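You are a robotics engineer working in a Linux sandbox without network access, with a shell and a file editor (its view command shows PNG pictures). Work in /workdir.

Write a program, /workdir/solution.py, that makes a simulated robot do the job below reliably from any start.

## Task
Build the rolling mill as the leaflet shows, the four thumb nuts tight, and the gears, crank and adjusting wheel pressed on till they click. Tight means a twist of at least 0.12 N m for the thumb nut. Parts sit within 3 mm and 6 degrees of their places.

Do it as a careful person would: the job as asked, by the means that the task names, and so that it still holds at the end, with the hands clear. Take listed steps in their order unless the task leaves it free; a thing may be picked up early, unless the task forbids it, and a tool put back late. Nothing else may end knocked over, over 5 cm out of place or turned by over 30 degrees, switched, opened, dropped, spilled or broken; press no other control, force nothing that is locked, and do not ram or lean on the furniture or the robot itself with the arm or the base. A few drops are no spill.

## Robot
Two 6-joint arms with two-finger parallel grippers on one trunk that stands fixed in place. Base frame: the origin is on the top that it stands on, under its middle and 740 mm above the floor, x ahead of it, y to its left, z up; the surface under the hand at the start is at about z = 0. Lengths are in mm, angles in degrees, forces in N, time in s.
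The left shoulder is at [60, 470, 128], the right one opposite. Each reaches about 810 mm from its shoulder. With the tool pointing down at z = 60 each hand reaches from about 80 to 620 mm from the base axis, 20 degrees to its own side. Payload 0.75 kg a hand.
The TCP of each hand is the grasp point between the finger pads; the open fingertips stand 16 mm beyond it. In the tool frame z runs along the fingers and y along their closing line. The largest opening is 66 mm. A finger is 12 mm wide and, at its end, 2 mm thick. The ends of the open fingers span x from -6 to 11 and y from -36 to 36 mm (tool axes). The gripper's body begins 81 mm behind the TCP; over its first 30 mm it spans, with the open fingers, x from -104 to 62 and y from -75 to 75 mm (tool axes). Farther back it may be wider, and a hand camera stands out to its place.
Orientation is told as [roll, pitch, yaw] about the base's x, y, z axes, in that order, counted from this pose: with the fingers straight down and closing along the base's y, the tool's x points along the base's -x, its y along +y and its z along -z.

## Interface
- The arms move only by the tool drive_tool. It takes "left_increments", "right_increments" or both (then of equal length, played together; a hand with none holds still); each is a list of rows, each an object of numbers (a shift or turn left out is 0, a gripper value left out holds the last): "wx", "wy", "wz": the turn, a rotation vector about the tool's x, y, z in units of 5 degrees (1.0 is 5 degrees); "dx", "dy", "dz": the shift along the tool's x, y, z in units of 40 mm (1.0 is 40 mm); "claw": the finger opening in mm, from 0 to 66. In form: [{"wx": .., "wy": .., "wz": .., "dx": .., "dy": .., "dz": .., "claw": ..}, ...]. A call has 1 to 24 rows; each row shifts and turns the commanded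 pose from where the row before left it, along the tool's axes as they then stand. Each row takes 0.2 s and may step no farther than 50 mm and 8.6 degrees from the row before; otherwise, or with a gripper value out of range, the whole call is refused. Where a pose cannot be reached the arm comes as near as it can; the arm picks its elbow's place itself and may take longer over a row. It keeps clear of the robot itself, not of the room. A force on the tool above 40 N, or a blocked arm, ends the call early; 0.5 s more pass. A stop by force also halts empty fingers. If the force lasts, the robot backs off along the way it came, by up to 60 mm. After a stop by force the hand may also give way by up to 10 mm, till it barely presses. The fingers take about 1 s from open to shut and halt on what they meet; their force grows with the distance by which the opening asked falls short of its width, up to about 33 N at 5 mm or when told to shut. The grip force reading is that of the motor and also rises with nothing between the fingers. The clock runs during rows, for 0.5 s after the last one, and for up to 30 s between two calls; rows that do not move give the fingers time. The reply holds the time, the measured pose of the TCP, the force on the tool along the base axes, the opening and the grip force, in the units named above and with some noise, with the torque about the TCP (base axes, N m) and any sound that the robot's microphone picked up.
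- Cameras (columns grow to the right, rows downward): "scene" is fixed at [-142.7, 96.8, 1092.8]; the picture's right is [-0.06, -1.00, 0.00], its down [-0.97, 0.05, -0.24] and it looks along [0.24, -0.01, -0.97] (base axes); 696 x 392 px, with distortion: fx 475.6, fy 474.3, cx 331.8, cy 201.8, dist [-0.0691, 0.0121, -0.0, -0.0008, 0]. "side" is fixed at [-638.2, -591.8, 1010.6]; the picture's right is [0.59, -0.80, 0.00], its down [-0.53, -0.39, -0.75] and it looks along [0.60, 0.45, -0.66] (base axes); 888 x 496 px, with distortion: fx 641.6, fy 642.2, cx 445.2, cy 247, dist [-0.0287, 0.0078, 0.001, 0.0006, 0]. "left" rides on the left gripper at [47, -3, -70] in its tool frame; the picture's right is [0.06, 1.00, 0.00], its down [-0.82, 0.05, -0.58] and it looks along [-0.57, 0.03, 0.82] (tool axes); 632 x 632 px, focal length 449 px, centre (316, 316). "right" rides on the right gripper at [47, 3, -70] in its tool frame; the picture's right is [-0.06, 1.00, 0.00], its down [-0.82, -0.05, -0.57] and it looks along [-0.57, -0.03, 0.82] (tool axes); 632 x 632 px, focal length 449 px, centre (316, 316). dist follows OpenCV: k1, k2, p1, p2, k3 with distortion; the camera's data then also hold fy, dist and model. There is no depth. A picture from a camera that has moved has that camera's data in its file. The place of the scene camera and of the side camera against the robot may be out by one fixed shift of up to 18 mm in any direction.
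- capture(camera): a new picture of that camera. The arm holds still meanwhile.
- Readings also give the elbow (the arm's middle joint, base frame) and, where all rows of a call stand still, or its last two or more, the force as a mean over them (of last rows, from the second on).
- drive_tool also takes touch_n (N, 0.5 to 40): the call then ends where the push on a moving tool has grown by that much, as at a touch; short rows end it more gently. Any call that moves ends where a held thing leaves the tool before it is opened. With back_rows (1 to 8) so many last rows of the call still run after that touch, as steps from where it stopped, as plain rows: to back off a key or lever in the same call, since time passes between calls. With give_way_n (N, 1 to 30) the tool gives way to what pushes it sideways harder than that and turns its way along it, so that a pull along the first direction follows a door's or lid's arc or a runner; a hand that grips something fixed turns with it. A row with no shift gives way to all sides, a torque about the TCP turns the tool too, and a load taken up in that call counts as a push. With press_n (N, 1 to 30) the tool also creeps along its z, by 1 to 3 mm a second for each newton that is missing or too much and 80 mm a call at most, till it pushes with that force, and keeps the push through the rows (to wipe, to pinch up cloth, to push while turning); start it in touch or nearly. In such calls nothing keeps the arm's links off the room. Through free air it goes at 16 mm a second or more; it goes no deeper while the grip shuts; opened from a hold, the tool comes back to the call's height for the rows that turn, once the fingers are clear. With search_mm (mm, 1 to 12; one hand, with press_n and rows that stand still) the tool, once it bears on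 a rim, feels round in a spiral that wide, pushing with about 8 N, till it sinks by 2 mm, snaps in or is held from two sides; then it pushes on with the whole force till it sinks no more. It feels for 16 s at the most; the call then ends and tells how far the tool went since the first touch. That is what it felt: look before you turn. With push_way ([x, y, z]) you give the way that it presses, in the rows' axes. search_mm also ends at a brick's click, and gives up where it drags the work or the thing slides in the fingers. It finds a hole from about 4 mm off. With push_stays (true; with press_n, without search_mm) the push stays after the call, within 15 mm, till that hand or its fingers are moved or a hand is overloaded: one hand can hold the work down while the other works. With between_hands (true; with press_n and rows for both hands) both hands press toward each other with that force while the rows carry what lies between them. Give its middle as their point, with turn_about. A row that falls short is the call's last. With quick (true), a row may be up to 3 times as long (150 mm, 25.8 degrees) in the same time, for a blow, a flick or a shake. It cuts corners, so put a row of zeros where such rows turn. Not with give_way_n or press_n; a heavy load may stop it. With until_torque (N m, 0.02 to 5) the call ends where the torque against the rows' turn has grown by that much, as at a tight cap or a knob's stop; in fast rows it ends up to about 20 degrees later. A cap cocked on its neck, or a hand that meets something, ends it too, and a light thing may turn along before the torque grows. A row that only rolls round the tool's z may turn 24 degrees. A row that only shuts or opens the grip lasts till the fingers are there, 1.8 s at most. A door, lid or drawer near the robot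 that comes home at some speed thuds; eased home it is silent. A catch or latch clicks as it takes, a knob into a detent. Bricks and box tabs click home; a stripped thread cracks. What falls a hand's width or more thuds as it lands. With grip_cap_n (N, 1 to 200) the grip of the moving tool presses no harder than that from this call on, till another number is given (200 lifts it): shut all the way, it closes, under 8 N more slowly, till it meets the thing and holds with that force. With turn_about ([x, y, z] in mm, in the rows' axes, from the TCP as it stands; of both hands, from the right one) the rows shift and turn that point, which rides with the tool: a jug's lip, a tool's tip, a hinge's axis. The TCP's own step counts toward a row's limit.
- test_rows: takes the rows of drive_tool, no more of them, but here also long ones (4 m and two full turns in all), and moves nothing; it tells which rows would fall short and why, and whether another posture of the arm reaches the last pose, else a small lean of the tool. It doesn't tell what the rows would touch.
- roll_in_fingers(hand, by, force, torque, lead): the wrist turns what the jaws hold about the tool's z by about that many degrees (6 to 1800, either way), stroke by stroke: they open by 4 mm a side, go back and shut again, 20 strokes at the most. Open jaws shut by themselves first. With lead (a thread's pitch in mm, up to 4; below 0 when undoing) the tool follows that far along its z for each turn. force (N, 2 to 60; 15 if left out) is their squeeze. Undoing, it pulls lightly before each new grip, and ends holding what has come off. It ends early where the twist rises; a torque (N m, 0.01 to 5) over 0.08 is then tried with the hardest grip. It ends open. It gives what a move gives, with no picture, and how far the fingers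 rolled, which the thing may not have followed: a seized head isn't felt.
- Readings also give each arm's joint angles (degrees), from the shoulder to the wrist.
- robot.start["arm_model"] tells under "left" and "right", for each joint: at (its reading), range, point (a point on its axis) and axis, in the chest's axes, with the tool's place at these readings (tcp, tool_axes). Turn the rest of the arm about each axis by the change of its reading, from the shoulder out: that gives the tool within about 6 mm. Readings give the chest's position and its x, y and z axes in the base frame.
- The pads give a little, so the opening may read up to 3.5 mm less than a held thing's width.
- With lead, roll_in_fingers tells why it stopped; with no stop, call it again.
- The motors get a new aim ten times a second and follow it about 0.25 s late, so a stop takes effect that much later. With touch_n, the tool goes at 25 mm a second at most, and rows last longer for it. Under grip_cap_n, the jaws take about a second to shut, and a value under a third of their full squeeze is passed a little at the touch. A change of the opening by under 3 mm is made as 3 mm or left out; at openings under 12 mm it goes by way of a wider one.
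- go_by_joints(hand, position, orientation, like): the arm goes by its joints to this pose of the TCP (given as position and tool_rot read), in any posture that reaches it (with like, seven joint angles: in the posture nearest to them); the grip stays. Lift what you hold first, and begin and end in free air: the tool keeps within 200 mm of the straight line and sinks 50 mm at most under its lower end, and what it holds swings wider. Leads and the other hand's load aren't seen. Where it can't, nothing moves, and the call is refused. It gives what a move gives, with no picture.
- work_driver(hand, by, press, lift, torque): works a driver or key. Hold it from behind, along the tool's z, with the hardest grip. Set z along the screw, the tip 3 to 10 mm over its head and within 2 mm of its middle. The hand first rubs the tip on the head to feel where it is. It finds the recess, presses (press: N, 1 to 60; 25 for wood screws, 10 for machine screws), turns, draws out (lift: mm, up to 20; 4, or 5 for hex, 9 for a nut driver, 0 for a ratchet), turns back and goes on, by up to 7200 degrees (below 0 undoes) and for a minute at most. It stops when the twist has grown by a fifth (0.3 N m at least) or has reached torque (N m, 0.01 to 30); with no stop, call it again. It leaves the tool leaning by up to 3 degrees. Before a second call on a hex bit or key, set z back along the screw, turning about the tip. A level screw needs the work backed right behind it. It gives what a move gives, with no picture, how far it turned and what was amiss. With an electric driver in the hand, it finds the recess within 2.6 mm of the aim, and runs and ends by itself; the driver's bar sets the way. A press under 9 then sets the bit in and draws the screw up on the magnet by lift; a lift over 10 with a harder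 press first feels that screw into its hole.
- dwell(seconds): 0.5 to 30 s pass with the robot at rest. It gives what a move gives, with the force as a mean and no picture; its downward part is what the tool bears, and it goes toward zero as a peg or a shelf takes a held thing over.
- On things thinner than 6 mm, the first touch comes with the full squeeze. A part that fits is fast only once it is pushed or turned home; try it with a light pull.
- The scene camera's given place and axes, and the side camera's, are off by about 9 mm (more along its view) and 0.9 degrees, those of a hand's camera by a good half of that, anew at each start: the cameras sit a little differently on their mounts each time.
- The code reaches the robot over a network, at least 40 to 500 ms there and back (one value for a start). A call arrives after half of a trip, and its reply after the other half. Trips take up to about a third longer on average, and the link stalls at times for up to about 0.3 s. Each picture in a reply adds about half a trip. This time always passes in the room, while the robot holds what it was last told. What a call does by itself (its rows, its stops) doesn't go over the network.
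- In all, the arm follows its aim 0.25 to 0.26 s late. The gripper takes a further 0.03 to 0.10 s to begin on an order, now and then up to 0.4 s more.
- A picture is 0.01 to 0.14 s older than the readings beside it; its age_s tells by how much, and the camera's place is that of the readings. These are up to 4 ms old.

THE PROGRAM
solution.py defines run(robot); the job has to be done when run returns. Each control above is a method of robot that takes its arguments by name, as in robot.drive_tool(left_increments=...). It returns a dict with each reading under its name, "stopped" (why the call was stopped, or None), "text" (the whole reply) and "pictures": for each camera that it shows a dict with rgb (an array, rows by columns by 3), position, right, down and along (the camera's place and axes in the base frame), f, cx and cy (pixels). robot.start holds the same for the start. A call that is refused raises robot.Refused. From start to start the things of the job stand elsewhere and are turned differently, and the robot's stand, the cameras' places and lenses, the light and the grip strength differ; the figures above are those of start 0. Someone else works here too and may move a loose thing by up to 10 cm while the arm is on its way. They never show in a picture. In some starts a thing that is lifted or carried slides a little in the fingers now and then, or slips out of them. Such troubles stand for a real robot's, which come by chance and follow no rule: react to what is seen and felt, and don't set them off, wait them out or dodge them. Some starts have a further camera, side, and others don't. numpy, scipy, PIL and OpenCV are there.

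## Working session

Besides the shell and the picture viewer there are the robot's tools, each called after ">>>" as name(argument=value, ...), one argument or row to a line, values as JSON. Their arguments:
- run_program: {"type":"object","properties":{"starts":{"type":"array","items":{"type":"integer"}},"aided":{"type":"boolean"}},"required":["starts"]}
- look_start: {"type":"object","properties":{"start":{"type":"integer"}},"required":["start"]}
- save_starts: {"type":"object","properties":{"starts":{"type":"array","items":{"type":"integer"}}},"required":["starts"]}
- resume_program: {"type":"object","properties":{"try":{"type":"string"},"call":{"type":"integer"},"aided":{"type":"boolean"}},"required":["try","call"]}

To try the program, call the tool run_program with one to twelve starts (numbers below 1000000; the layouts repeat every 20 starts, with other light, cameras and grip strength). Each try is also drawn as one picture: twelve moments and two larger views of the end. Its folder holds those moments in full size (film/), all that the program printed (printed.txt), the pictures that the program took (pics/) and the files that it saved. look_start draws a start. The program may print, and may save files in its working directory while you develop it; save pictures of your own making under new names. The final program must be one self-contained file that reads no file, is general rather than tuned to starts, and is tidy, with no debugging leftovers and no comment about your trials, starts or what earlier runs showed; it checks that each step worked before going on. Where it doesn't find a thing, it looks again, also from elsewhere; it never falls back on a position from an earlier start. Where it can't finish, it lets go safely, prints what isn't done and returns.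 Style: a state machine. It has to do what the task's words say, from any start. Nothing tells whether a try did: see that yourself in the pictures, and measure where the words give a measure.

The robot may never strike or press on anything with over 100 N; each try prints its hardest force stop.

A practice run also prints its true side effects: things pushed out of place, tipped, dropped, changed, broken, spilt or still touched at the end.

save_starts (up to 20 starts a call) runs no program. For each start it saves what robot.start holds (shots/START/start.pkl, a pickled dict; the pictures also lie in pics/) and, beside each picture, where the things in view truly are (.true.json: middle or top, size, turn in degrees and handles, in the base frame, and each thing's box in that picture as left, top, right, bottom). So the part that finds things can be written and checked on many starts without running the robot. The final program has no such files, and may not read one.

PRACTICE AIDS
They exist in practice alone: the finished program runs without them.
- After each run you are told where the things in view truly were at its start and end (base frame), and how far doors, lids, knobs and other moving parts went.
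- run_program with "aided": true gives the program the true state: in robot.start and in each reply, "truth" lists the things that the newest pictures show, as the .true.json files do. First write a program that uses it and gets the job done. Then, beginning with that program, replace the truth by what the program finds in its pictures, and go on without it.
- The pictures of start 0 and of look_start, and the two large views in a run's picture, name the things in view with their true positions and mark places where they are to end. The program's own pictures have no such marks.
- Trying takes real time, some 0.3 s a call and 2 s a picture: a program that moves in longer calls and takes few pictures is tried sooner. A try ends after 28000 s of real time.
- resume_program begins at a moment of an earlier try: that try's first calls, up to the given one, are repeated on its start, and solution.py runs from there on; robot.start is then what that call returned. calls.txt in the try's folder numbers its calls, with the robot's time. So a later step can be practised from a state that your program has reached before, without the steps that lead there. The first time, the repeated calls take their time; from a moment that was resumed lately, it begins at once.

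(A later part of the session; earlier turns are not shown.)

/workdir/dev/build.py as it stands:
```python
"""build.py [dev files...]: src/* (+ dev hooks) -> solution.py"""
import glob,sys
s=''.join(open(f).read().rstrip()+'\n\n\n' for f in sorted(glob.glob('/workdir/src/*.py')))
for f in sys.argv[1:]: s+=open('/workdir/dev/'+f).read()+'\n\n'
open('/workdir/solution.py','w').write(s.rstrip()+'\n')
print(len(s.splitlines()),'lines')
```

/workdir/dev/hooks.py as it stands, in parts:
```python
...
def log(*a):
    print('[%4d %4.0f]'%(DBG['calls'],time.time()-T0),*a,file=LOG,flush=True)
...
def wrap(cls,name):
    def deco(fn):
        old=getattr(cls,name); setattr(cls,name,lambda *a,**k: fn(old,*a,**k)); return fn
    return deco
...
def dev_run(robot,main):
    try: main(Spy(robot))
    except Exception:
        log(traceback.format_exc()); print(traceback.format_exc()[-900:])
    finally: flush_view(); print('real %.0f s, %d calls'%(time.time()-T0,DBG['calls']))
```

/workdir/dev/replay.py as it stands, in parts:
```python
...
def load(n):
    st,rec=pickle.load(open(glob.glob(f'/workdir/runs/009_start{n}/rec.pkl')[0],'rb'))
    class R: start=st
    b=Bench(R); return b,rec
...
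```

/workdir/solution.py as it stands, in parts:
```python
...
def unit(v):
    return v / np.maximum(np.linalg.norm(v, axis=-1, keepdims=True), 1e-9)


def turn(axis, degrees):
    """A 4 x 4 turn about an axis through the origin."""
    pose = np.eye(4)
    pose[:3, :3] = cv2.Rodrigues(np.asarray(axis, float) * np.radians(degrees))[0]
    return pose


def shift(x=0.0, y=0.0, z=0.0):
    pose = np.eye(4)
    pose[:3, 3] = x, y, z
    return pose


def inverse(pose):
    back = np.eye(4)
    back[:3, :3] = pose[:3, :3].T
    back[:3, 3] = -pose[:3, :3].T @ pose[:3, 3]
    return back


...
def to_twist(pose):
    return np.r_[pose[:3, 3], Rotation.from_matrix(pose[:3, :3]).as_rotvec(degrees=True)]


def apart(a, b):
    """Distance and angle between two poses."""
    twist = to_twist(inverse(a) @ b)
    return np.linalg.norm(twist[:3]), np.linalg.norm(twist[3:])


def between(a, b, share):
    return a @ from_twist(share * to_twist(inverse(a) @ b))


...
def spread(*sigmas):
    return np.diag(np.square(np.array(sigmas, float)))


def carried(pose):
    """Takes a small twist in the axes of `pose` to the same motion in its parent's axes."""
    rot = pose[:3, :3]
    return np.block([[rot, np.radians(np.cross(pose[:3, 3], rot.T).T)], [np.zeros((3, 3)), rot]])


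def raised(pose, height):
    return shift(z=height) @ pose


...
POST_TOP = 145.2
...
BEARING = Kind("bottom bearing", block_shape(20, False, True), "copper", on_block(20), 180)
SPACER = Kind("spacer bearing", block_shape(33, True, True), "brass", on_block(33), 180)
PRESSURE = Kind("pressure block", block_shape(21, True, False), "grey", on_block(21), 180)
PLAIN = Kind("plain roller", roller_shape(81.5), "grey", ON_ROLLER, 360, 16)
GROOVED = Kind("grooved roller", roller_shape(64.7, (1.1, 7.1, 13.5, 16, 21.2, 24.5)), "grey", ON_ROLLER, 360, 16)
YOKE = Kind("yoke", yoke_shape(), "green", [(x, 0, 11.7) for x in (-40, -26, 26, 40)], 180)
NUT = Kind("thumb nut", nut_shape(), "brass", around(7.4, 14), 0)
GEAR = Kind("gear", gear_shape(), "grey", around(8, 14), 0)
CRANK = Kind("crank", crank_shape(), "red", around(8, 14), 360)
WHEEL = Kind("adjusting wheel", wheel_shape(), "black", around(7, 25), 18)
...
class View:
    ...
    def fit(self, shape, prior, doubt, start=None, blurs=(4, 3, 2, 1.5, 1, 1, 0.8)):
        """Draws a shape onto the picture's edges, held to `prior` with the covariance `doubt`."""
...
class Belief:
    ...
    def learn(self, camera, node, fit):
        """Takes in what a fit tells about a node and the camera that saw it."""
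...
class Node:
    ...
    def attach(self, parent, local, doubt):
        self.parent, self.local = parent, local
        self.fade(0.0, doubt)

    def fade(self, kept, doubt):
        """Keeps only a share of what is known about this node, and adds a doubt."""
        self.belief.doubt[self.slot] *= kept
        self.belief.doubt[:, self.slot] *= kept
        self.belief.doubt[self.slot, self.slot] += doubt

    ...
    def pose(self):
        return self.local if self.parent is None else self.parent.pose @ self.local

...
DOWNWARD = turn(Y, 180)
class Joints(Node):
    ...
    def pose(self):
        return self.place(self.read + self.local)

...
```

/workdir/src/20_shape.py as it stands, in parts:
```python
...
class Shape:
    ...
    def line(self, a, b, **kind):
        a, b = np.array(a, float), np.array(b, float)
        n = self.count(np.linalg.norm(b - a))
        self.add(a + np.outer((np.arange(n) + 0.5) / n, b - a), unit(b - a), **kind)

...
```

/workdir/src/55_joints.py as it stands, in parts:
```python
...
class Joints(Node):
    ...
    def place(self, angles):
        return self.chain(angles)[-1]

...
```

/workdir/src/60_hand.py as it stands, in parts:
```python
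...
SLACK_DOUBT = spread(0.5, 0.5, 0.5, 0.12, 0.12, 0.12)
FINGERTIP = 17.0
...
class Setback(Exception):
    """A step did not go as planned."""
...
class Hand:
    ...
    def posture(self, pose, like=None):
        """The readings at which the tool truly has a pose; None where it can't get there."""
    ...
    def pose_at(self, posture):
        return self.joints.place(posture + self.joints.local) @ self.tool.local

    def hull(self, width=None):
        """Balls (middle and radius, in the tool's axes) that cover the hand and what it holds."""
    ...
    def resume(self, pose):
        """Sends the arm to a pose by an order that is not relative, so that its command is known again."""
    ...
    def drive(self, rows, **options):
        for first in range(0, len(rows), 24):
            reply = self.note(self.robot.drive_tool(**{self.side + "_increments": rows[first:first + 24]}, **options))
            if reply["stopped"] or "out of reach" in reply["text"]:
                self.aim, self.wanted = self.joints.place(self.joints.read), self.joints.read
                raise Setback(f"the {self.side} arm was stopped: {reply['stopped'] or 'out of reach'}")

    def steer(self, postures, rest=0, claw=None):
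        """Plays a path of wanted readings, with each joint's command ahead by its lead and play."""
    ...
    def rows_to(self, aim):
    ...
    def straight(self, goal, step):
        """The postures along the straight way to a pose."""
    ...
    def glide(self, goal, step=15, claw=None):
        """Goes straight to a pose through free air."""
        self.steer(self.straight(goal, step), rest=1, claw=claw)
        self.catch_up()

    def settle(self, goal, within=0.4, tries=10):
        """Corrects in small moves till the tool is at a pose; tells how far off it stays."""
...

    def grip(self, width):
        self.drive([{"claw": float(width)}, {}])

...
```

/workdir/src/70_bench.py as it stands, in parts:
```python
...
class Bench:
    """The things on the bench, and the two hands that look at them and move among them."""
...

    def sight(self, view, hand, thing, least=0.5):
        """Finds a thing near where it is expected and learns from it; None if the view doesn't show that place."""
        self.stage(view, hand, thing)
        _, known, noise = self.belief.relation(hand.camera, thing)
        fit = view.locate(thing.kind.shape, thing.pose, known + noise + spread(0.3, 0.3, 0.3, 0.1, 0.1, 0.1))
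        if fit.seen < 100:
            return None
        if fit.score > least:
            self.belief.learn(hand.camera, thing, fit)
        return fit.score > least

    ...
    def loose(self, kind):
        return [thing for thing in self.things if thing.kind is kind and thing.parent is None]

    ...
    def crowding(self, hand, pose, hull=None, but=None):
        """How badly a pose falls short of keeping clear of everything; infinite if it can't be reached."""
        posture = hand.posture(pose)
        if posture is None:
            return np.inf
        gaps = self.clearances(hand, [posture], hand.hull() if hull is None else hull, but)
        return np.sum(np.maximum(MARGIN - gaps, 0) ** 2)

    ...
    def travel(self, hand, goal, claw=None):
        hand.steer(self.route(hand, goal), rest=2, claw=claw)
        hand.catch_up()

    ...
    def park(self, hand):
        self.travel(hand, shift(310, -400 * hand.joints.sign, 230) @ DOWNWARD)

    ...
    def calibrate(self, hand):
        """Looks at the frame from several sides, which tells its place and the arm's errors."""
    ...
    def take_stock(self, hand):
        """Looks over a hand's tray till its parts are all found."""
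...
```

```bash
cd /workdir && cat > src/80_steps.py <<'E'
# ---------------------------------------------------------------- the leaflet

@dataclasses.dataclass
class Hold:
    """How a kind of part is gripped: its width, the fingertips' height on it, and the tool's possible turns."""
    width: float
    tip: float
    bearing: float
    pitches: tuple = (0,)
    pad: float = 3.0

    def grips(self):
        """The tool's poses in the part's axes."""
        return [shift(z=self.tip) @ turn(Z, self.bearing) @ turn(Y, pitch) @ DOWNWARD @ shift(-self.pad, 0, -FINGERTIP)
                for pitch in self.pitches]


HOLDS = {BEARING: Hold(18, 4, 90), SPACER: Hold(18, 16.5, 90), PRESSURE: Hold(18, 12, 90), YOKE: Hold(30, 2, 0),
         PLAIN: Hold(32, -5, 180), GROOVED: Hold(32, -5, 180), NUT: Hold(21, 2.5, 0, pad=0),
         GEAR: Hold(32, 1.5, 0, (12, 20, 28)), CRANK: Hold(20.6, 1.5, 180, (12, 20, 28)),
         WHEEL: Hold(44, 13, 0, (0, -12, -22, 12, 22))}


@dataclasses.dataclass(eq=False)
class Step:
    """A part goes along its own -z to a seat in the frame's axes.

    It is guided over the last `stroke` of that way, is clear of everything at `reach`, and is let
    go `early` where the fingers have no room to go on.
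    """
    kind: Kind
    side: str
    seat: np.ndarray
    stroke: float
    reach: float
    early: float = 0.0


def over_posts(kind, x, level, early=0.0):
    return Step(kind, "left", shift(x, 0, level), POST_TOP - level, POST_TOP - level, early)


def into_bearings(kind, level):
    return Step(kind, "right", shift(z=level), 16, POST_TOP + 16 - level)


def leaflet():
    return [over_posts(BEARING, 40, 50), over_posts(BEARING, -40, 50), into_bearings(PLAIN, 70),
            over_posts(SPACER, 40, 70, 1.0), over_posts(SPACER, -40, 70, 1.0), into_bearings(GROOVED, 103),
            over_posts(PRESSURE, 40, 103, 4.5), over_posts(PRESSURE, -40, 103, 4.5), over_posts(YOKE, 0, 124)]


def alike(kind):
    """The turns about its z that leave a part as it was."""
    return [turn(Z, angle) for angle in range(0, 360, int(kind.period) or 15)]
E
cat > src/90_machine.py <<'E'
# ---------------------------------------------------------------- the state machine

HELD_DOUBT = spread(1.5, 1.0, 1.5, 1.5, 3.0, 1.5)
SEATED_DOUBT = spread(0.5, 0.5, 1.5, 0.7, 0.7, 0.7)


class Assembly:
    """Takes the leaflet's steps in order.  Each state is a method that returns the next one."""

    def __init__(self, robot):
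        self.bench = Bench(robot)
        self.steps = leaflet()
        self.hand = self.part = self.grip = self.seat = None

    @property
    def step(self):
        return self.steps[0]

    def survey(self):
        bench, (left, right) = self.bench, self.bench.hands.values()
        for hand in (left, right):
            hand.resume(raised(hand.tool.pose, 20))
        for hand, other in ((right, left), (left, right)):
            bench.park(other)
            bench.calibrate(hand)
            bench.take_stock(hand)
        self.hand = left
        return self.choose

    def awkwardness(self, hand, poses, width, but=None):
        """How crowded some poses of a hand are, and how far they twist its wrist."""
        cost = sum(self.bench.crowding(hand, pose, hand.hull(width), but) for pose in poses)
        return cost if np.isinf(cost) else cost + np.sum((hand.posture(poses[0])[[3, 5]] / 40) ** 2)

    def best_seat(self, hand, grip):
        """Of the step's equal seats, the one that suits a grip best, and its awkwardness."""
        step, options = self.step, []
        for spin in alike(step.kind):
            poses = [self.bench.frame.pose @ step.seat @ spin @ shift(z=height) @ grip for height in (step.early, step.reach + 6)]
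            options.append((self.awkwardness(hand, poses, HOLDS[step.kind].width + 8), step.seat @ spin))
        return min(options, key=lambda option: option[0])

    def choose(self):
        """Picks the part for the next step and the way to grip it."""
        if not self.steps:
            return None
        hand, hold = self.bench.hands[self.step.side], HOLDS[self.step.kind]
        if hand is not self.hand:
            self.bench.park(self.hand)
        self.hand, options = hand, []
        for part, upright in itertools.product(self.bench.loose(self.step.kind), hold.grips()):
            grips = [spin @ upright for spin in alike(part.kind)]
            costs = [self.awkwardness(hand, [part.pose @ grip], hold.width + 14, part) for grip in grips]
            options.append((min(costs) + self.best_seat(hand, upright)[0], part, grips[np.argmin(costs)]))
        cost, self.part, self.grip = min(options, key=lambda option: option[0], default=(np.inf, None, None))
        if np.isinf(cost):
            raise Setback(f"there is no {self.step.kind.name} within reach")
        return self.reach

    def reach(self):
        """Brings the open fingers down round the part, looking again on the way."""
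        bench, hand, part = self.bench, self.hand, self.part
        bench.travel(hand, raised(part.pose @ self.grip, 70), claw=66)
        part.fade(1.0, spread(2, 2, 0, 0, 0, 3))
        if not bench.sight(bench.view(hand), hand, part):
            raise Setback(f"the {part.kind.name} is not where it was")
        hand.glide(raised(part.pose @ self.grip, 28), claw=HOLDS[part.kind].width + 14)
        hand.settle(raised(part.pose @ self.grip, 22), within=1.0)
        if not bench.sight(bench.view(hand), hand, part):
            raise Setback(f"the {part.kind.name} is not where it was")
        hand.glide(raised(part.pose @ self.grip, 4), step=8)
        hand.settle(part.pose @ self.grip, within=0.6)
        return self.grasp

    def grasp(self):
        """Shuts the fingers on the part, lifts it, and sees how it lies in them."""
        bench, hand, part = self.bench, self.hand, self.part
        hand.grip(0)
        if not -5 < hand.width - HOLDS[part.kind].width < 2.5:
            raise Setback(f"the fingers did not close on the {part.kind.name}")
        part.attach(hand.tool, inverse(self.grip), carried(self.grip) @ HELD_DOUBT @ carried(self.grip).T)
        hand.held = part
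        hand.glide(raised(hand.tool.pose, 45))
        hand.tool.fade(0.7, 0.5 * SLACK_DOUBT)
        if not bench.sight(bench.view(hand), hand, part):
            raise Setback(f"the {part.kind.name} is not seen in the fingers")
        return self.carry

    def before_seat(self, height):
        """The tool's pose that holds the part so far short of its seat."""
        return self.bench.frame.pose @ self.seat @ shift(z=height) @ inverse(self.part.local)

    def carry(self):
        bench, hand = self.bench, self.hand
        self.seat = self.best_seat(hand, inverse(self.part.local))[1]
        poses = [self.before_seat(self.step.reach + spare) for spare in (28, 22, 16, 11, 6)]
        bench.travel(hand, next((pose for pose in poses if hand.posture(pose) is not None), poses[-1]))
        return self.align

    def watch(self):
        """A new look at the held part and at the mill."""
        bench, hand = self.bench, self.hand
        view = bench.view(hand)
        self.part.fade(1.0, 0.05 * carried(self.grip) @ HELD_DOUBT @ carried(self.grip).T)
        if not bench.sight(view, hand, self.part):
            raise Setback(f"the {self.part.kind.name} is not seen in the fingers")
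        bench.sight(view, hand, bench.frame)
        for thing in bench.things:
            if thing.parent is bench.frame:
                bench.sight(view, hand, thing)

    def align(self):
        """Lines the part up just before it meets its guide."""
        hand, step = self.hand, self.step
        self.watch()
        if step.reach > step.stroke:
            hand.settle(self.before_seat(step.reach + 6), within=1.0)
        hand.glide(self.before_seat(step.stroke + 8), step=10)
        for _ in range(4):
            hand.settle(self.before_seat(step.stroke + 3))
            self.watch()
            if max(apart(hand.tool.pose, self.before_seat(step.stroke + 3))) < 0.6:
                break
        return self.lower

    def lower(self):
        """Slides the part down to its seat."""
        hand, step = self.hand, self.step
        short = hand.feed(self.before_seat(step.stroke - 5), 4)
        if short < 3:
            short = hand.feed(self.before_seat(step.early), 12)
        if short < 3 and not step.early:
            hand.feed(self.before_seat(-2), 4)
        self.watch()
        if short > 3:
            raise Setback(f"the {step.kind.name} does not go down")
        return self.release

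    def release(self):
        hand, part = self.hand, self.part
        away = self.before_seat(self.step.reach + 8)
        hand.grip(HOLDS[part.kind].width + 10)
        hand.held = None
        part.attach(self.bench.frame, self.seat, SEATED_DOUBT)
        hand.glide(away)
        hand.tool.fade(0.7, 0.5 * SLACK_DOUBT)
        return self.check

    def check(self):
        bench, hand, part = self.bench, self.hand, self.part
        hand.grip(66)
        view = bench.view(hand)
        bench.sight(view, hand, bench.frame)
        if not bench.sight(view, hand, part) or apart(part.local, self.seat)[0] > 2:
            raise Setback(f"the {part.kind.name} is not on its seat")
        self.steps.pop(0)
        return self.choose
E
python3 - <<'E'
p='/workdir/src/60_hand.py'; s=open(p).read()
s=s.replace('''    def grip(self, width):''','''    def feed(self, goal, step):
        """Goes straight to a pose in touch with something, till it is held up; tells how far short it stays."""
        start = self.pose_at(self.wanted)
        gap = apart(start, goal)[0]
        way, count = unit(goal[:3, 3] - start[:3, 3]), int(gap / step) + 1
        for k in range(count):
            stage = between(start, goal, (k + 1) / count)
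            self.steer(self.straight(stage, 5), rest=1)
            if (stage - self.tool.pose)[:3, 3] @ way > 4:
                break
        return (goal - self.tool.pose)[:3, 3] @ way

    def grip(self, width):''')
open(p,'w').write(s)
p='/workdir/src/70_bench.py'; s=open(p).read()
s=s.replace("def sight(self, view, hand, thing, least=0.5):","def sight(self, view, hand, thing):")
s=s.replace('''        if fit.score > least:
            self.belief.learn(hand.camera, thing, fit)
        return fit.score > least''','''        found = fit.score > thing.kind.least - 0.12
        if found:
            self.belief.learn(hand.camera, thing, fit)
        return found''')
open(p,'w').write(s)
E
cat >> dev/hooks.py <<'E'
@wrap(Hand,'steer')
def _(old,self,postures,*a,**k):
    try: return old(self,postures,*a,**k)
    finally:
        r=DBG['last']; ARM.append((DBG['calls'],self.side,DBG.get('state'),self.held.kind.name if self.held else None,self.wanted+self.lead+self.play*self.sense,self.joints.read,self.sense,self.wanted,r.get(self.side+'_wrist_force'),r.get(self.side+'_wrist_torque')))
        if DBG.get('feeding'): log('     feed lag',(self.pose_at(self.wanted)-self.tool.pose)[:3,3],'dq',self.wanted-self.joints.read,'F',r.get(self.side+'_wrist_force'))
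ARM=[]
@wrap(Hand,'feed')
def _(old,self,goal,*a,**k):
    DBG['feeding']=1
    try: r=old(self,goal,*a,**k)
    finally: DBG['feeding']=0
    log('   feed short %.1f'%r); return r
@wrap(Hand,'grip')
def _(old,self,w):
    old(self,w); log('   grip',w,'->',self.width,DBG['last'].get(self.side+'_gripper_force'))
def machine(robot,prepare=None):
    m=Assembly(robot); st=m.survey; DBG['m']=m
    if prepare: prepare(m)
    try:
      while st:
        DBG['state']=st.__name__; extra=''
        if m.part is not None and m.part.parent is m.hand.tool: extra='inhand %s'%to_twist(m.part.local@m.grip)
        if m.part is not None and m.seat is not None and st.__name__ in('lower','release','check','choose'): extra+=' off seat %s'%to_twist(inverse(m.bench.frame.pose@m.seat)@m.part.pose)
        log('==',st.__name__,m.step.kind.name if m.steps else '',extra)
        try: st=st()
        except Setback as e: log('SETBACK',e); print('SETBACK',st.__name__,e); break
    finally: pickle.dump(ARM,open('arm.pkl','wb'))
E
cat > dev/x_run.py <<'E'
def run(robot): dev_run(robot,machine)
E
python3 dev/build.py hooks.py x_run.py && python3 -c "import ast;ast.parse(open('solution.py').read())"
```

```text
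1464 lines
```

>>> run_program(
  starts=[20,23,26,38],
)

```text
start 20: the program ran to its end; ended at 366 s after 208 calls; force stops 0; side effects: mill roll low is still touched; picture: runs/010_start20/film.png
truly, at the start (base frame, mm): mill frame middle [129.0, 60.0, 73.0], turned -80.0 degrees; bottom bearing middle [68.0, 297.0, 16.0], turned -90.0 degrees; bottom bearing middle [153.0, 297.0, 16.0], turned -90.0 degrees; spacer bearing middle [68.0, 245.0, 23.0], turned -90.0 degrees; spacer bearing middle [153.0, 245.0, 23.0], turned -90.0 degrees; pressure block middle [67.0, 193.0, 17.0], turned -90.0 degrees; pressure block middle [152.0, 193.0, 17.0], turned -90.0 degrees; plain roller middle [210.0, -248.0, 22.0], turned -5.0 degrees; grooved roller middle [276.0, -246.0, 22.0], turned -5.0 degrees; yoke middle [234.0, 244.0, 22.0], turned -90.0 degrees; thumb nut middle [36.0, -149.0, 13.0], turned -95.0 degrees; thumb nut middle [31.0, -201.0, 13.0], turned -95.0 degrees; thumb nut middle [26.0, -252.0, 13.0], turned -95.0 degrees; thumb nut middle [21.0, -304.0, 13.0], turned -95.0 degrees; gear middle [151.0, -163.0, 13.0], turned -95.0 degrees; gear middle [145.0, -229.0, 13.0], turned -95.0 degrees
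truly, at the end (base frame, mm): mill frame middle [129.0, 59.0, 73.0], turned -80.0 degrees; bottom bearing middle [122.0, 99.0, 60.0], turned -80.0 degrees; bottom bearing middle [136.0, 20.0, 60.0], turned -80.0 degrees; spacer bearing middle [68.0, 245.0, 23.0], turned -90.0 degrees; spacer bearing middle [153.0, 245.0, 23.0], turned -90.0 degrees; pressure block middle [67.0, 193.0, 17.0], turned -90.0 degrees; pressure block middle [152.0, 193.0, 17.0], turned -90.0 degrees; plain roller middle [133.0, 48.0, 84.0], turned 10.0 degrees; grooved roller middle [276.0, -246.0, 22.0], turned -5.0 degrees; yoke middle [234.0, 244.0, 22.0], turned -90.0 degrees; thumb nut middle [36.0, -149.0, 13.0], turned -95.0 degrees; thumb nut middle [31.0, -201.0, 13.0], turned -95.0 degrees; thumb nut middle [26.0, -252.0, 13.0], turned -95.0 degrees; thumb nut middle [21.0, -304.0, 13.0], turned -95.0 degrees; gear middle [151.0, -163.0, 13.0], turned -95.0 degrees; gear middle [145.0, -229.0, 13.0], turned -95.0 degrees
SETBACK lower the plain roller does not go down
real 620 s, 208 calls

start 23: the program ran to its end; ended at 202 s after 91 calls; force stops 0; side effects: mill low is still touched; picture: runs/010_start23/film.png
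truly, at the start (base frame, mm): mill frame middle [154.0, 36.0, 73.0], turned -103.0 degrees; bottom bearing middle [73.0, 296.0, 16.0], turned -96.0 degrees; bottom bearing middle [158.0, 287.0, 16.0], turned -96.0 degrees; spacer bearing middle [67.0, 244.0, 23.0], turned -96.0 degrees; spacer bearing middle [152.0, 235.0, 23.0], turned -96.0 degrees; pressure block middle [62.0, 193.0, 17.0], turned -96.0 degrees; pressure block middle [146.0, 183.0, 17.0], turned -96.0 degrees; plain roller middle [196.0, -239.0, 22.0], turned 4.0 degrees; grooved roller middle [261.0, -226.0, 22.0], turned 4.0 degrees; yoke middle [232.0, 226.0, 22.0], turned -96.0 degrees; thumb nut middle [9.0, -168.0, 13.0], turned -86.0 degrees; thumb nut middle [12.0, -219.0, 13.0], turned -86.0 degrees; thumb nut middle [15.0, -271.0, 13.0], turned -86.0 degrees; thumb nut middle [19.0, -323.0, 13.0], turned -86.0 degrees; gear middle [125.0, -164.0, 13.0], turned -86.0 degrees; gear middle [129.0, -230.0, 13.0], turned -86.0 degrees
truly, at the end (base frame, mm): mill frame middle [154.0, 36.0, 73.0], turned -103.0 degrees; bottom bearing middle [73.0, 296.0, 16.0], turned -96.0 degrees; bottom bearing middle [146.0, -7.0, 155.0], turned -103.0 degrees; spacer bearing middle [67.0, 244.0, 23.0], turned -96.0 degrees; spacer bearing middle [152.0, 235.0, 23.0], turned -96.0 degrees; pressure block middle [62.0, 193.0, 17.0], turned -96.0 degrees; pressure block middle [146.0, 183.0, 17.0], turned -96.0 degrees; plain roller middle [196.0, -239.0, 22.0], turned 4.0 degrees; grooved roller middle [261.0, -226.0, 22.0], turned 4.0 degrees; yoke middle [232.0, 226.0, 22.0], turned -96.0 degrees; thumb nut middle [9.0, -168.0, 13.0], turned -86.0 degrees; thumb nut middle [12.0, -219.0,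 13.0], turned -86.0 degrees; thumb nut middle [15.0, -271.0, 13.0], turned -86.0 degrees; thumb nut middle [19.0, -323.0, 13.0], turned -86.0 degrees; gear middle [125.0, -164.0, 13.0], turned -86.0 degrees; gear middle [129.0, -230.0, 13.0], turned -86.0 degrees
SETBACK lower the bottom bearing does not go down
real 358 s, 91 calls

start 26: the program ran to its end; ended at 199 s after 78 calls; force stops 0; side effects: mill low is still touched; picture: runs/010_start26/film.png
truly, at the start (base frame, mm): mill frame middle [169.0, -1.0, 73.0], turned -61.0 degrees; bottom bearing middle [69.0, 294.0, 16.0], turned -103.0 degrees; bottom bearing middle [152.0, 275.0, 16.0], turned -103.0 degrees; spacer bearing middle [58.0, 243.0, 23.0], turned -103.0 degrees; spacer bearing middle [141.0, 225.0, 23.0], turned -103.0 degrees; pressure block middle [47.0, 192.0, 17.0], turned -103.0 degrees; pressure block middle [130.0, 174.0, 17.0], turned -103.0 degrees; plain roller middle [216.0, -251.0, 22.0], turned -3.0 degrees; grooved roller middle [282.0, -246.0, 22.0], turned -3.0 degrees; yoke middle [220.0, 207.0, 22.0], turned -103.0 degrees; thumb nut middle [38.0, -158.0, 13.0], turned -93.0 degrees; thumb nut middle [36.0, -210.0, 13.0], turned -93.0 degrees; thumb nut middle [33.0, -262.0, 13.0], turned -93.0 degrees; thumb nut middle [30.0, -314.0, 13.0], turned -93.0 degrees; gear middle [154.0, -169.0, 13.0], turned -93.0 degrees; gear middle [150.0, -234.0, 13.0], turned -93.0 degrees
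truly, at the end (base frame, mm): mill frame middle [169.0, -1.0, 73.0], turned -61.0 degrees; bottom bearing middle [69.0, 294.0, 16.0], turned -103.0 degrees; bottom bearing middle [189.0, -37.0, 154.0], turned 119.0 degrees; spacer bearing middle [58.0, 243.0, 23.0], turned -103.0 degrees; spacer bearing middle [141.0, 225.0, 23.0], turned -103.0 degrees; pressure block middle [47.0, 192.0, 17.0], turned -103.0 degrees; pressure block middle [130.0, 174.0, 17.0], turned -103.0 degrees; plain roller middle [216.0, -251.0, 22.0], turned -3.0 degrees; grooved roller middle [282.0, -246.0, 22.0], turned -3.0 degrees; yoke middle [220.0, 207.0, 22.0], turned -103.0 degrees; thumb nut middle [38.0, -158.0, 13.0], turned -93.0 degrees; thumb nut middle [36.0, -210.0, 13.0], turned -93.0 degrees; thumb nut middle [33.0, -262.0, 13.0], turned -93.0 degrees; thumb nut middle [30.0, -314.0, 13.0], turned -93.0 degrees; gear middle [154.0, -169.0, 13.0], turned -93.0 degrees; gear middle [150.0, -234.0, 13.0], turned -93.0 degrees
SETBACK lower the bottom bearing does not go down
real 340 s, 78 calls

start 38: the program ran to its end; ended at 207 s after 103 calls; force stops 0; side effects: mill low is still touched; picture: runs/010_start38/film.png
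truly, at the start (base frame, mm): mill frame middle [202.0, 39.0, 73.0], turned -115.0 degrees; bottom bearing middle [60.0, 303.0, 16.0], turned -94.0 degrees; bottom bearing middle [145.0, 297.0, 16.0], turned -94.0 degrees; spacer bearing middle [57.0, 251.0, 23.0], turned -94.0 degrees; spacer bearing middle [141.0, 245.0, 23.0], turned -94.0 degrees; pressure block middle [53.0, 199.0, 17.0], turned -94.0 degrees; pressure block middle [138.0, 193.0, 17.0], turned -94.0 degrees; plain roller middle [197.0, -234.0, 22.0], turned 3.0 degrees; grooved roller middle [261.0, -222.0, 22.0], turned 3.0 degrees; yoke middle [222.0, 240.0, 22.0], turned -94.0 degrees; thumb nut middle [10.0, -160.0, 13.0], turned -87.0 degrees; thumb nut middle [12.0, -212.0, 13.0], turned -87.0 degrees; thumb nut middle [15.0, -264.0, 13.0], turned -87.0 degrees; thumb nut middle [18.0, -316.0, 13.0], turned -87.0 degrees; gear middle [126.0, -158.0, 13.0], turned -87.0 degrees; gear middle [129.0, -224.0, 13.0], turned -87.0 degrees
truly, at the end (base frame, mm): mill frame middle [202.0, 39.0, 73.0], turned -115.0 degrees; bottom bearing middle [60.0, 303.0, 16.0], turned -94.0 degrees; bottom bearing middle [185.0, 2.0, 153.0], turned -115.0 degrees; spacer bearing middle [57.0, 251.0, 23.0], turned -94.0 degrees; spacer bearing middle [141.0, 245.0, 23.0], turned -94.0 degrees; pressure block middle [53.0, 199.0, 17.0], turned -94.0 degrees; pressure block middle [138.0, 193.0, 17.0], turned -94.0 degrees; plain roller middle [197.0, -234.0, 22.0], turned 3.0 degrees; grooved roller middle [261.0, -222.0, 22.0], turned 3.0 degrees; yoke middle [222.0, 240.0, 22.0], turned -94.0 degrees; thumb nut middle [10.0, -160.0, 13.0], turned -87.0 degrees; thumb nut middle [12.0, -212.0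, 13.0], turned -87.0 degrees; thumb nut middle [15.0, -264.0, 13.0], turned -87.0 degrees; thumb nut middle [18.0, -316.0, 13.0], turned -87.0 degrees; gear middle [126.0, -158.0, 13.0], turned -87.0 degrees; gear middle [129.0, -224.0, 13.0], turned -87.0 degrees
SETBACK lower the bottom bearing does not go down
real 383 s, 103 calls
```

```bash
cd /workdir && grep -n "== choose" runs/010_start23/log.txt | head -1; sed -n '/== choose/,$p' runs/010_start23/log.txt | cut -c1-210
```

```text
45:[  32  213] == choose bottom bearing 
[  32  213] == choose bottom bearing 
[  32  213] == reach bottom bearing 
[  33  234]    travel l [158.28 287.07  97.22] off [-0.14  0.14 -0.75  0.26 -0.2   0.01] q [ 61. -24. 139.   3.  63.  55.]
[  34  237]    sight l bottom bearing True 0.82 1009 [ 0.02  0.7  -0.89 -0.1   0.09  0.04]
[  45  251]    settle l [ 0.69  0.42 -4.89 -0.09  0.14 -0.14] -> [ 0.18  0.06  0.18  0.13 -0.02  0.12] 10 calls; play [0.18 0.25 0.39 0.12 0.09 0.22] lead [-0.05 -0.53 -0.47 -0.07  0.22 -0.04]
[  46  253]    sight l bottom bearing True 0.82 1113 [ 0.03  0.13 -0.46 -0.07  0.03  0.04]
[  48  255]    settle l [ 0.44  0.2  -4.75 -0.09  0.15  0.21] -> [-0.12  0.52  0.19  0.05 -0.25 -0.44] 1 calls; play [0.18 0.25 0.39 0.03 0.09 0.22] lead [-0.1  -0.26 -0.58  0.01  0.09 -0.42]
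[  48  255] == grasp bottom bearing 
[  49  259]    grip 0 -> 17.8 33.5
[  51  265]    sight l bottom bearing True 0.76  933 [-0.   -0.39  0.16 -0.03 -0.01 -0.03]
[  51  265] == carry bottom bearing inhand [ 0.37  0.01 -0.14  0.01  0.03  0.03]
[  52  274]    travel l [147.85  -2.95 193.44] off [ 1.92 -0.87  6.54 -0.44  0.02  0.55] q [79. 25. 63.  2. 91. 66.]
[  52  274] == align bottom bearing inhand [ 0.37  0.01 -0.14  0.01  0.03  0.03]
[  53  277]    sight l bottom bearing True 0.75  934 [ 0.13 -0.06 -0.01 -0.21 -0.24 -0.03]
[  53  277]    sight l frame True 0.72 1894 [ 0.02 -0.83 -0.55 -0.05 -0.06 -0.05]
[  64  303]    settle l [ 1.39 -1.64 -3.16 -0.28  0.31  0.26] -> [ 0.02 -1.89 -2.13  0.63 -0.29  0.01] 10 calls; play [0.25 0.29 0.24 0.07 0.03 0.19] lead [-0.03 -0.93 -0.92  0.12  0.46 -0.08]
[  65  304]    sight l bottom bearing True 0.76  929 [ 0.04  0.   -0.03 -0.01 -0.13  0.02]
[  65  305]    sight l frame True 0.72 1853 [ 0.29 -0.01 -0.14 -0.03 -0.01 -0.06]
[  75  325]    settle l [-0.25 -1.83 -2.22  0.76 -0.26 -0.04] -> [-1.26  0.55  0.5  -0.15 -0.1  -0.25] 10 calls; play [0.35 0.34 0.27 0.1  0.03 0.24] lead [ 0.05 -1.66 -1.14 -0.14  0.39 -0.07]
[  76  327]    sight l bottom bearing True 0.76  929 [ 0.04  0.    0.01 -0.01 -0.08  0.04]
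[  76  327]    sight l frame True 0.71 1878 [ 0.01  0.26  0.27  0.03  0.01 -0.03]
[  86  347]    settle l [-1.67  0.6   0.24  0.01 -0.12 -0.26] -> [ 0.31 -0.07 -0.36  0.02  0.02  0.09] 10 calls; play [0.33 0.38 0.04 0.05 0.05 0.1 ] lead [-0.13 -0.85 -1.25  0.03  0.16 -0.02]
[  87  349]    sight l bottom bearing True 0.77  929 [ 0.01  0.    0.    0.01 -0.03 -0.01]
[  87  349]    sight l frame True 0.73 1847 [-0.03 -0.36 -0.03 -0.02 -0.02  0.  ]
[  87  349] == lower bottom bearing inhand [ 0.31 -0.02 -0.1   0.47  0.24  0.  ] off seat [ 0.09  0.01 98.64 -0.03 -0.1  -0.09]
[  88  352]      feed lag [-0.38  1.92 -2.36] dq [ 0.01 -0.02  0.48 -0.02  0.06  0.12] F [-0.5, 2.4, -0.7]
[  89  353]      feed lag [-0.47  2.92 -3.33] dq [ 0.   -0.21  0.97 -0.02 -0.21  0.12] F [-0.8, 1.3, 0.7]
[  90  355]      feed lag [-0.56  3.43 -4.7 ] dq [-0.   -0.13  1.1  -0.01 -0.19  0.13] F [0.3, -1.5, 6.0]
[  90  355]    feed short 4.7
[  91  357]    sight l bottom bearing True 0.74  929 [-0.07  0.04 -0.08  0.04  0.15 -0.05]
[  91  358]    sight l frame True 0.71 1822 [ 0.38 -0.16  0.21  0.01 -0.04 -0.01]
[  91  358] SETBACK the bottom bearing does not go down
```

```bash
cd /workdir && sed -n '/== choose/,$p' runs/010_start20/log.txt | cut -c1-150 | grep -v "sight\|travel" | head -90
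```

```text
[  26  201] == choose bottom bearing 
[  26  201] == reach bottom bearing 
[  30  226]    settle l [-0.26  0.31 -3.02 -0.33  0.04 -0.22] -> [ 0.63 -0.51  0.15 -0.13  0.3   0.06] 1 calls; play [0.28 0.5  0.4  0.05 0.18 0.23] l
[  42  243]    settle l [-0.4  -0.17 -5.27  0.12 -0.21  0.  ] -> [ 0.16 -0.4   0.25 -0.19  0.26 -0.13] 10 calls; play [0.16 0.35 0.4  0.03 0.11 0.03] 
[  42  243] == grasp bottom bearing 
[  43  246]    grip 0 -> 17.9 30.9
[  45  250] == carry bottom bearing inhand [ 0.61 -0.19  0.52 -0.24 -0.21 -0.22]
[  46  258] == align bottom bearing inhand [ 0.61 -0.19  0.52 -0.24 -0.21 -0.22]
[  52  272]    settle l [-0.06 -0.88 -6.85  0.07  0.12 -0.27] -> [ 0.22 -0.04  0.18 -0.03 -0.08 -0.02] 4 calls; play [0.18 0.35 0.51 0.06 0.14 0.03] l
[  53  274] == lower bottom bearing inhand [ 0.58 -0.12  0.38  0.15 -0.02 -0.3 ] off seat [-0.09  0.63 98.23  0.27 -0.25 -0.05]
[  54  277]      feed lag [0.77 0.31 0.13] dq [-0.05  0.19 -0.32 -0.12  0.44 -0.11] F [-0.7, -0.8, 0.8]
[  55  279]      feed lag [ 0.84  0.22 -0.79] dq [-0.09  0.31 -0.33 -0.03  0.45 -0.12] F [0.8, -0.9, 0.9]
[  55  279]    feed short 0.8
[  56  282]      feed lag [ 0.6   0.88 -2.48] dq [-0.04  0.22  0.14 -0.12  0.08 -0.01] F [0.0, -0.4, 3.6]
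[  57  285]      feed lag [ 0.75  0.56 -1.13] dq [-0.05  0.12  0.03 -0.12  0.09 -0.01] F [-1.0, 0.6, 1.5]
[  58  288]      feed lag [ 0.49  0.83 -0.4 ] dq [-0.03  0.04  0.02 -0.11  0.18 -0.06] F [-1.4, -0.7, 0.9]
[  59  291]      feed lag [ 0.54  0.69 -1.67] dq [-0.04  0.13  0.13 -0.09 -0.01 -0.04] F [-1.0, 0.0, 1.2]
[  60  294]      feed lag [ 0.47  0.95 -0.84] dq [-0.05  0.04  0.1  -0.08  0.1  -0.12] F [-0.5, 0.1, 2.4]
[  61  298]      feed lag [ 0.27  0.72 -0.83] dq [ 0.01  0.22 -0.18 -0.15  0.41 -0.01] F [-0.8, -1.3, 0.6]
[  62  301]      feed lag [0.5  0.88 0.73] dq [-0.02 -0.1   0.01 -0.14  0.23 -0.21] F [-0.3, -0.1, 0.1]
[  63  304]      feed lag [ 0.34  0.92 -2.63] dq [-0.01  0.06  0.45 -0.12 -0.45 -0.05] F [-0.8, 2.0, 9.9]
[  63  304]    feed short 2.6
[  64  306]      feed lag [ 0.23  1.02 -4.64] dq [-0.    0.24  0.56 -0.12 -0.65 -0.04] F [-0.1, -1.6, 12.5]
[  64  306]    feed short 4.7
[  65  308] == release bottom bearing inhand [ 0.51 -0.09  0.43  0.49  0.29 -0.15] off seat [ 0.82  0.08  3.18 -0.4  -0.48 -0.09]
[  66  312]    grip 28 -> 27.9 0.1
[  67  315] == check bottom bearing  off seat [0. 0. 0. 0. 0. 0.]
[  68  317]    grip 66 -> 65.8 0.1
[  69  318] == choose bottom bearing  off seat [ 0.36 -0.03 -0.09  0.4   0.19  0.1 ]
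[  69  318] == reach bottom bearing 
[  74  331]    settle l [ 0.33  0.98 -6.44 -0.01  0.01  0.17] -> [ 0.35 -0.05  0.59  0.09 -0.04  0.21] 1 calls; play [0.18 0.35 0.51 0.06 0.14 0.03] l
[  77  335]    settle l [-0.19  0.84 -4.08  0.05  0.06  0.34] -> [-0.32 -0.42  0.16  0.16  0.08  0.  ] 1 calls; play [0.26 0.35 0.51 0.11 0.14 0.03] l
[  77  335] == grasp bottom bearing 
[  78  339]    grip 0 -> 17.9 31.2
[  80  346] == carry bottom bearing inhand [-1.25 -0.12 -0.07  0.03 -0.   -0.22]
[  81  353] == align bottom bearing inhand [-1.25 -0.12 -0.07  0.03 -0.   -0.22]
[  93  380]    settle l [ 1.16 -0.07 -3.86  0.31  0.05 -0.06] -> [-0.29  0.19  0.31  0.01 -0.03  0.01] 10 calls; play [0.21 0.43 0.39 0.14 0.04 0.03] 
[  95  385]    settle l [ 1.32 -0.17  0.54 -0.02  0.13 -0.02] -> [-0.11 -0.28 -0.07 -0.04  0.02 -0.07] 1 calls; play [0.21 0.43 0.42 0.14 0.06 0.03] l
[ 106  408]    settle l [ 1.38 -0.11 -0.64 -0.35  0.18 -0.05] -> [-0.31  0.26  1.36 -0.01 -0.05 -0.21] 10 calls; play [0.25 0.52 0.52 0.08 0.03 0.2 ] 
[ 117  431]    settle l [ 1.58  0.27  1.15 -0.12 -0.1  -0.28] -> [ 0.11 -1.44 -0.46  0.36  0.2  -0.12] 10 calls; play [0.22 0.51 0.25 0.05 0.03 0.22] 
[ 118  432] == lower bottom bearing inhand [-1.34 -0.08 -0.08  0.    0.19 -0.35] off seat [-1.8   1.93 98.79  0.34  0.49  0.14]
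[ 119  435]      feed lag [ 0.3   2.15 -0.71] dq [-0.   -0.13  0.31 -0.18  0.18  0.08] F [0.2, -1.2, 1.4]
[ 120  438]      feed lag [ 0.02  2.18 -1.73] dq [-0.02 -0.21  0.61 -0.08 -0.21 -0.12] F [0.9, -1.6, 1.2]
[ 121  440]      feed lag [ 0.55  1.71 -3.26] dq [-0.08 -0.21  0.91 -0.09 -0.76 -0.13] F [-0.6, 0.9, 8.1]
[ 121  440]    feed short 2.9
[ 122  443]      feed lag [ 1.09  0.99 -1.42] dq [-0.09 -0.25  0.6  -0.18 -0.61 -0.1 ] F [-1.0, 0.9, 6.0]
[ 123  447]      feed lag [1.31 0.96 0.42] dq [-0.14 -0.31  0.33 -0.16 -0.27 -0.03] F [-0.6, 0.0, 1.3]
[ 124  451]      feed lag [ 1.4   1.14 -0.19] dq [-0.02 -0.17  0.27 -0.44 -0.13  0.12] F [-0.4, 0.5, 1.8]
[ 125  455]      feed lag [1.2  1.22 1.05] dq [ 0.05 -0.33  0.22 -0.52 -0.03  0.25] F [-0.4, 1.2, 1.7]
[ 126  458]      feed lag [0.8  1.07 0.8 ] dq [ 0.04 -0.24  0.16 -0.39  0.05  0.25] F [-0.4, 2.0, 2.1]
[ 127  462]      feed lag [1.11 1.02 0.76] dq [-0.01 -0.34  0.31 -0.37 -0.21  0.01] F [-1.1, 1.1, 1.4]
[ 128  465]      feed lag [1.1  1.09 1.62] dq [ 0.03 -0.54  0.41 -0.46 -0.3   0.13] F [-1.7, 1.8, 1.8]
[ 129  469]      feed lag [1.3  1.23 0.26] dq [-0.02 -0.44  0.57 -0.43 -0.56  0.13] F [-1.6, 1.5, 6.7]
[ 129  469]    feed short -0.3
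[ 130  471]      feed lag [ 1.29  1.33 -1.54] dq [-0.02 -0.23  0.67 -0.43 -0.76  0.12] F [-2.4, 1.4, 10.3]
[ 130  471]    feed short 1.6
[ 131  473] == release bottom bearing inhand [-1.31 -0.04  0.15  0.24  0.11 -0.21] off seat [ 0.42  0.17 -0.43 -0.35  0.62 -0.04]
[ 132  477]    grip 28 -> 27.9 0.1
[ 133  479] == check bottom bearing  off seat [0. 0. 0. 0. 0. 0.]
[ 134  481]    grip 66 -> 65.8 0.1
[ 135  482] == choose plain roller  off seat [-0.18  0.5   0.03 -0.28 -0.15  0.06]
[ 137  489] == reach plain roller 
[ 141  496]    settle r [-1.17  0.04 -6.76 -0.13  0.23 -0.46] -> [ 0.22 -0.93  0.2  -0.21 -0.2   0.69] 1 calls; play [0.28 0.5  0.4  0.15 0.18 0.3 ] l
[ 153  511]    settle r [ 1.3   1.08 -2.63  0.09  0.27 -0.48] -> [ 0.66 -0.44  0.67  0.09  0.47  0.11] 10 calls; play [0.27 0.31 0.38 0.03 0.03 0.24] 
[ 153  511] == grasp plain roller 
[ 154  514]    grip 0 -> 31.6 30.9
[ 156  518] == carry plain roller inhand [-1.57  0.05 -1.33 -0.02  1.09 -0.  ]
[ 157  525] == align plain roller inhand [-1.57  0.05 -1.33 -0.02  1.09 -0.  ]
[ 168  545]    settle r [  0.44   3.31 -20.21   0.02   0.16  -0.52] -> [-0.34 -1.21  1.28  0.12 -0.09 -0.16] 10 calls; play [0.28 0.54 0.15 0.03 0.03 
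[ 179  566]    settle r [-0.18  2.65 -4.18  0.02  0.1  -0.47] -> [-0.86  0.62 -0.44  0.15 -0.1   0.02] 10 calls; play [0.25 0.85 0.4  0.23 0.03 0.21] 
[ 190  586]    settle r [-0.05 -0.72 -0.27  0.2  -0.25  0.08] -> [ 2.17  1.73  2.55  0.09  0.58 -0.33] 10 calls; play [0.23 0.95 0.23 0.1  0.03 0.33] 
[ 193  591]    settle r [ 2.26  0.8   2.68  0.1   0.74 -0.37] -> [-0.33 -0.09 -0.16 -0.17 -0.2   0.07] 2 calls; play [0.24 0.95 0.3  0.15 0.03 0.35] l
[ 204  612]    settle r [-0.01 -1.02 -0.31 -0.08 -0.36  0.12] -> [ 1.05  0.34  2.47 -0.    0.46 -0.07] 10 calls; play [0.21 0.95 0.33 0.14 0.07 0.13] 
[ 205  614] == lower plain roller inhand [-1.59  0.05 -1.3  -0.02  1.09 -0.01] off seat [ 1.17  0.59 16.94  0.06 -0.53  0.06]
[ 206  617]      feed lag [-0.17 -2.88 -2.41] dq [ 0.08 -0.04  0.53 -0.28  0.22 -0.01] F [0.8, 12.6, -4.0]
[ 207  618]      feed lag [-0.16 -2.56 -3.88] dq [ 0.04  0.04  0.67 -0.16 -0.06 -0.01] F [1.6, 9.9, -4.1]
[ 207  618]    feed short 3.3
[ 208  620] SETBACK the plain roller does not go down
```

```bash
cd /workdir && cat > /tmp/a1.py <<'E'
import pickle,numpy as np,matplotlib
E
python3 -c "import matplotlib" ; cat > dev/armplot.py <<'E'
import pickle,numpy as np,sys,cv2
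def plot(A,out='/tmp/m.png',W=1500,H=170):
    C=np.array([a[4] for a in A]);R=np.array([a[5] for a in A]);Wn=np.array([a[7] for a in A]); im=np.full((6*H,W,3),255,np.uint8)
    for j in range(6):
        m=np.median(R[:,j]); s=H/3.6; x=lambda i:int(30+i*(W-40)/len(A)); 
        for g in np.arange(-1.5,1.6,.5): cv2.line(im,(0,int(H*(j+.5)-g*s)),(W,int(H*(j+.5)-g*s)),(225,225,225),1)
        off=np.median(C[:,j]-R[:,j])
        for D,col in((C[:,j]-off,(0,0,255)),(R[:,j],(200,0,0))):
            P=np.array([(x(i),H*(j+.5)-np.clip(D[i]-m,-1.75,1.75)*s) for i in range(len(A))]).astype(np.int32)
            cv2.polylines(im,[P],False,col,1,cv2.LINE_AA); [cv2.circle(im,tuple(p),2,col,-1) for p in P.tolist()]
        cv2.putText(im,'j%d off %.2f'%(j+1,off),(3,H*j+14),0,.45,(0,0,0)); cv2.line(im,(0,H*j),(W,H*j),(0,0,0),1)
    cv2.imwrite(out,im)
if __name__=='__main__':
    A=[]
    for spec in sys.argv[1:]:
        d,a,b=spec.split(':'); A+=[x for x in pickle.load(open(f'/workdir/runs/{d}/arm.pkl','rb')) if int(a)<=x[0]<=int(b)]
    plot(A)
E
python3 dev/armplot.py 010_start20:169:204
```

```text
Traceback (most recent call last):
  File "<string>", line 1, in <module>
    import matplotlib
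ModuleNotFoundError: No module named 'matplotlib'
```

View /tmp/m.png

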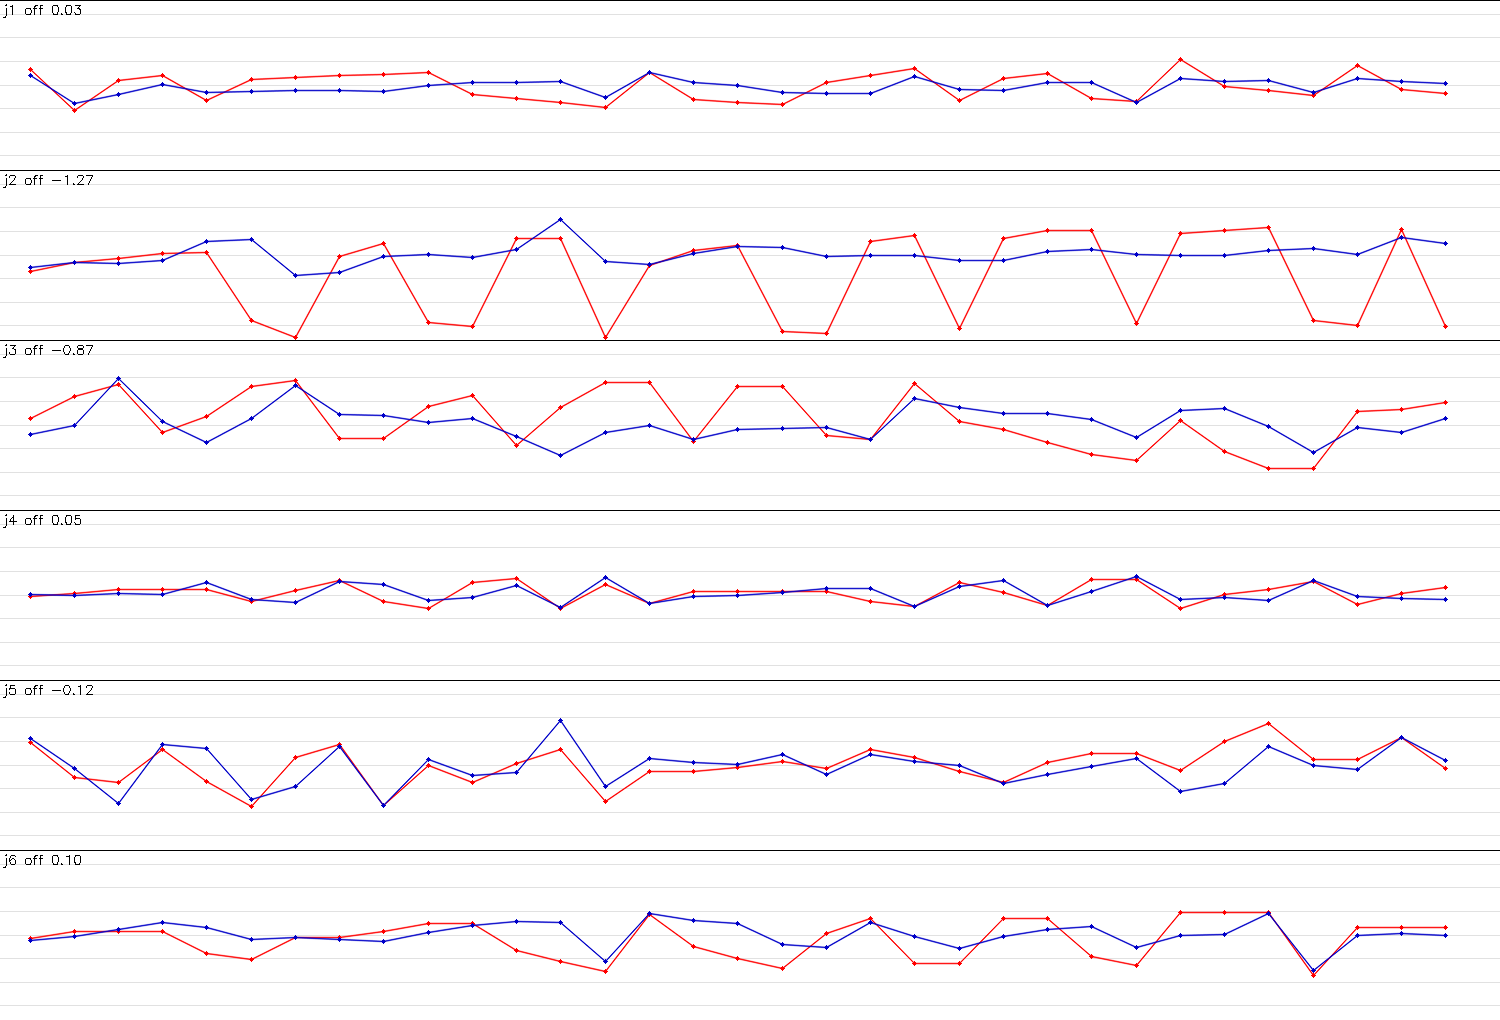

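```bash
cd /workdir && cat > dev/x_fric.py <<'E'
def main(robot):
    b=Bench(robot); L,h=b.hands['left'],b.hands['right']; D={}
    for x in (L,h): x.resume(raised(x.tool.pose,20))
    b.park(L); b.travel(h,shift(170,-20,205)@turn(Z,70)@DOWNWARD)
    q0=h.wanted+h.lead; rng=np.random.default_rng(0)
    def cmd(name,qs,rest=0):
        rows=[]
        for q in qs: rows+=h.rows_to(h.joints.place(q0+q))
        h.drive(rows+[{}]*rest); D.setdefault(name,[]).append((np.zeros(6)+qs[-1],h.joints.read-q0,DBG['last']['right_wrist_force'],DBG['last']['t']))
    try:
        cmd('stair',[-2],2)
        for v in list(np.arange(-2,-.99,.1))+list(np.arange(-1,-3.5,-.1))+list(np.arange(-3.5,-1,.1)): cmd('stair',[v])
        for v in (1,-1):
            cmd('creep',[v])
            for k in range(4): cmd('creep',[v],2)
        for k in range(8):
            s=rng.uniform(-1,1,6); cmd('x',[s]); cmd('oneway',[-1.8,-1.8,-1.2,-.6,-.3,0],1)
        P=np.array([.33,.65,.5,.15,.2,.35])
        for k in range(8):
            s=rng.uniform(-1,1,6); cmd('x',[s]); cmd('dither',[(-1)**i*P*(1.8-.1*i) for i in range(14)]+[0],1)
        for k in range(8):
            s=rng.uniform(-1,1,6); cmd('x',[s]); cmd('dither2',[(-1)**(i//2)*P*(1.6-.1*(i//2)) for i in range(22)]+[0],1)
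    finally: pickle.dump(D,open('d.pkl','wb'))
def run(robot): dev_run(robot,main)
E
python3 dev/build.py hooks.py x_fric.py
```

```text
1487 lines
```

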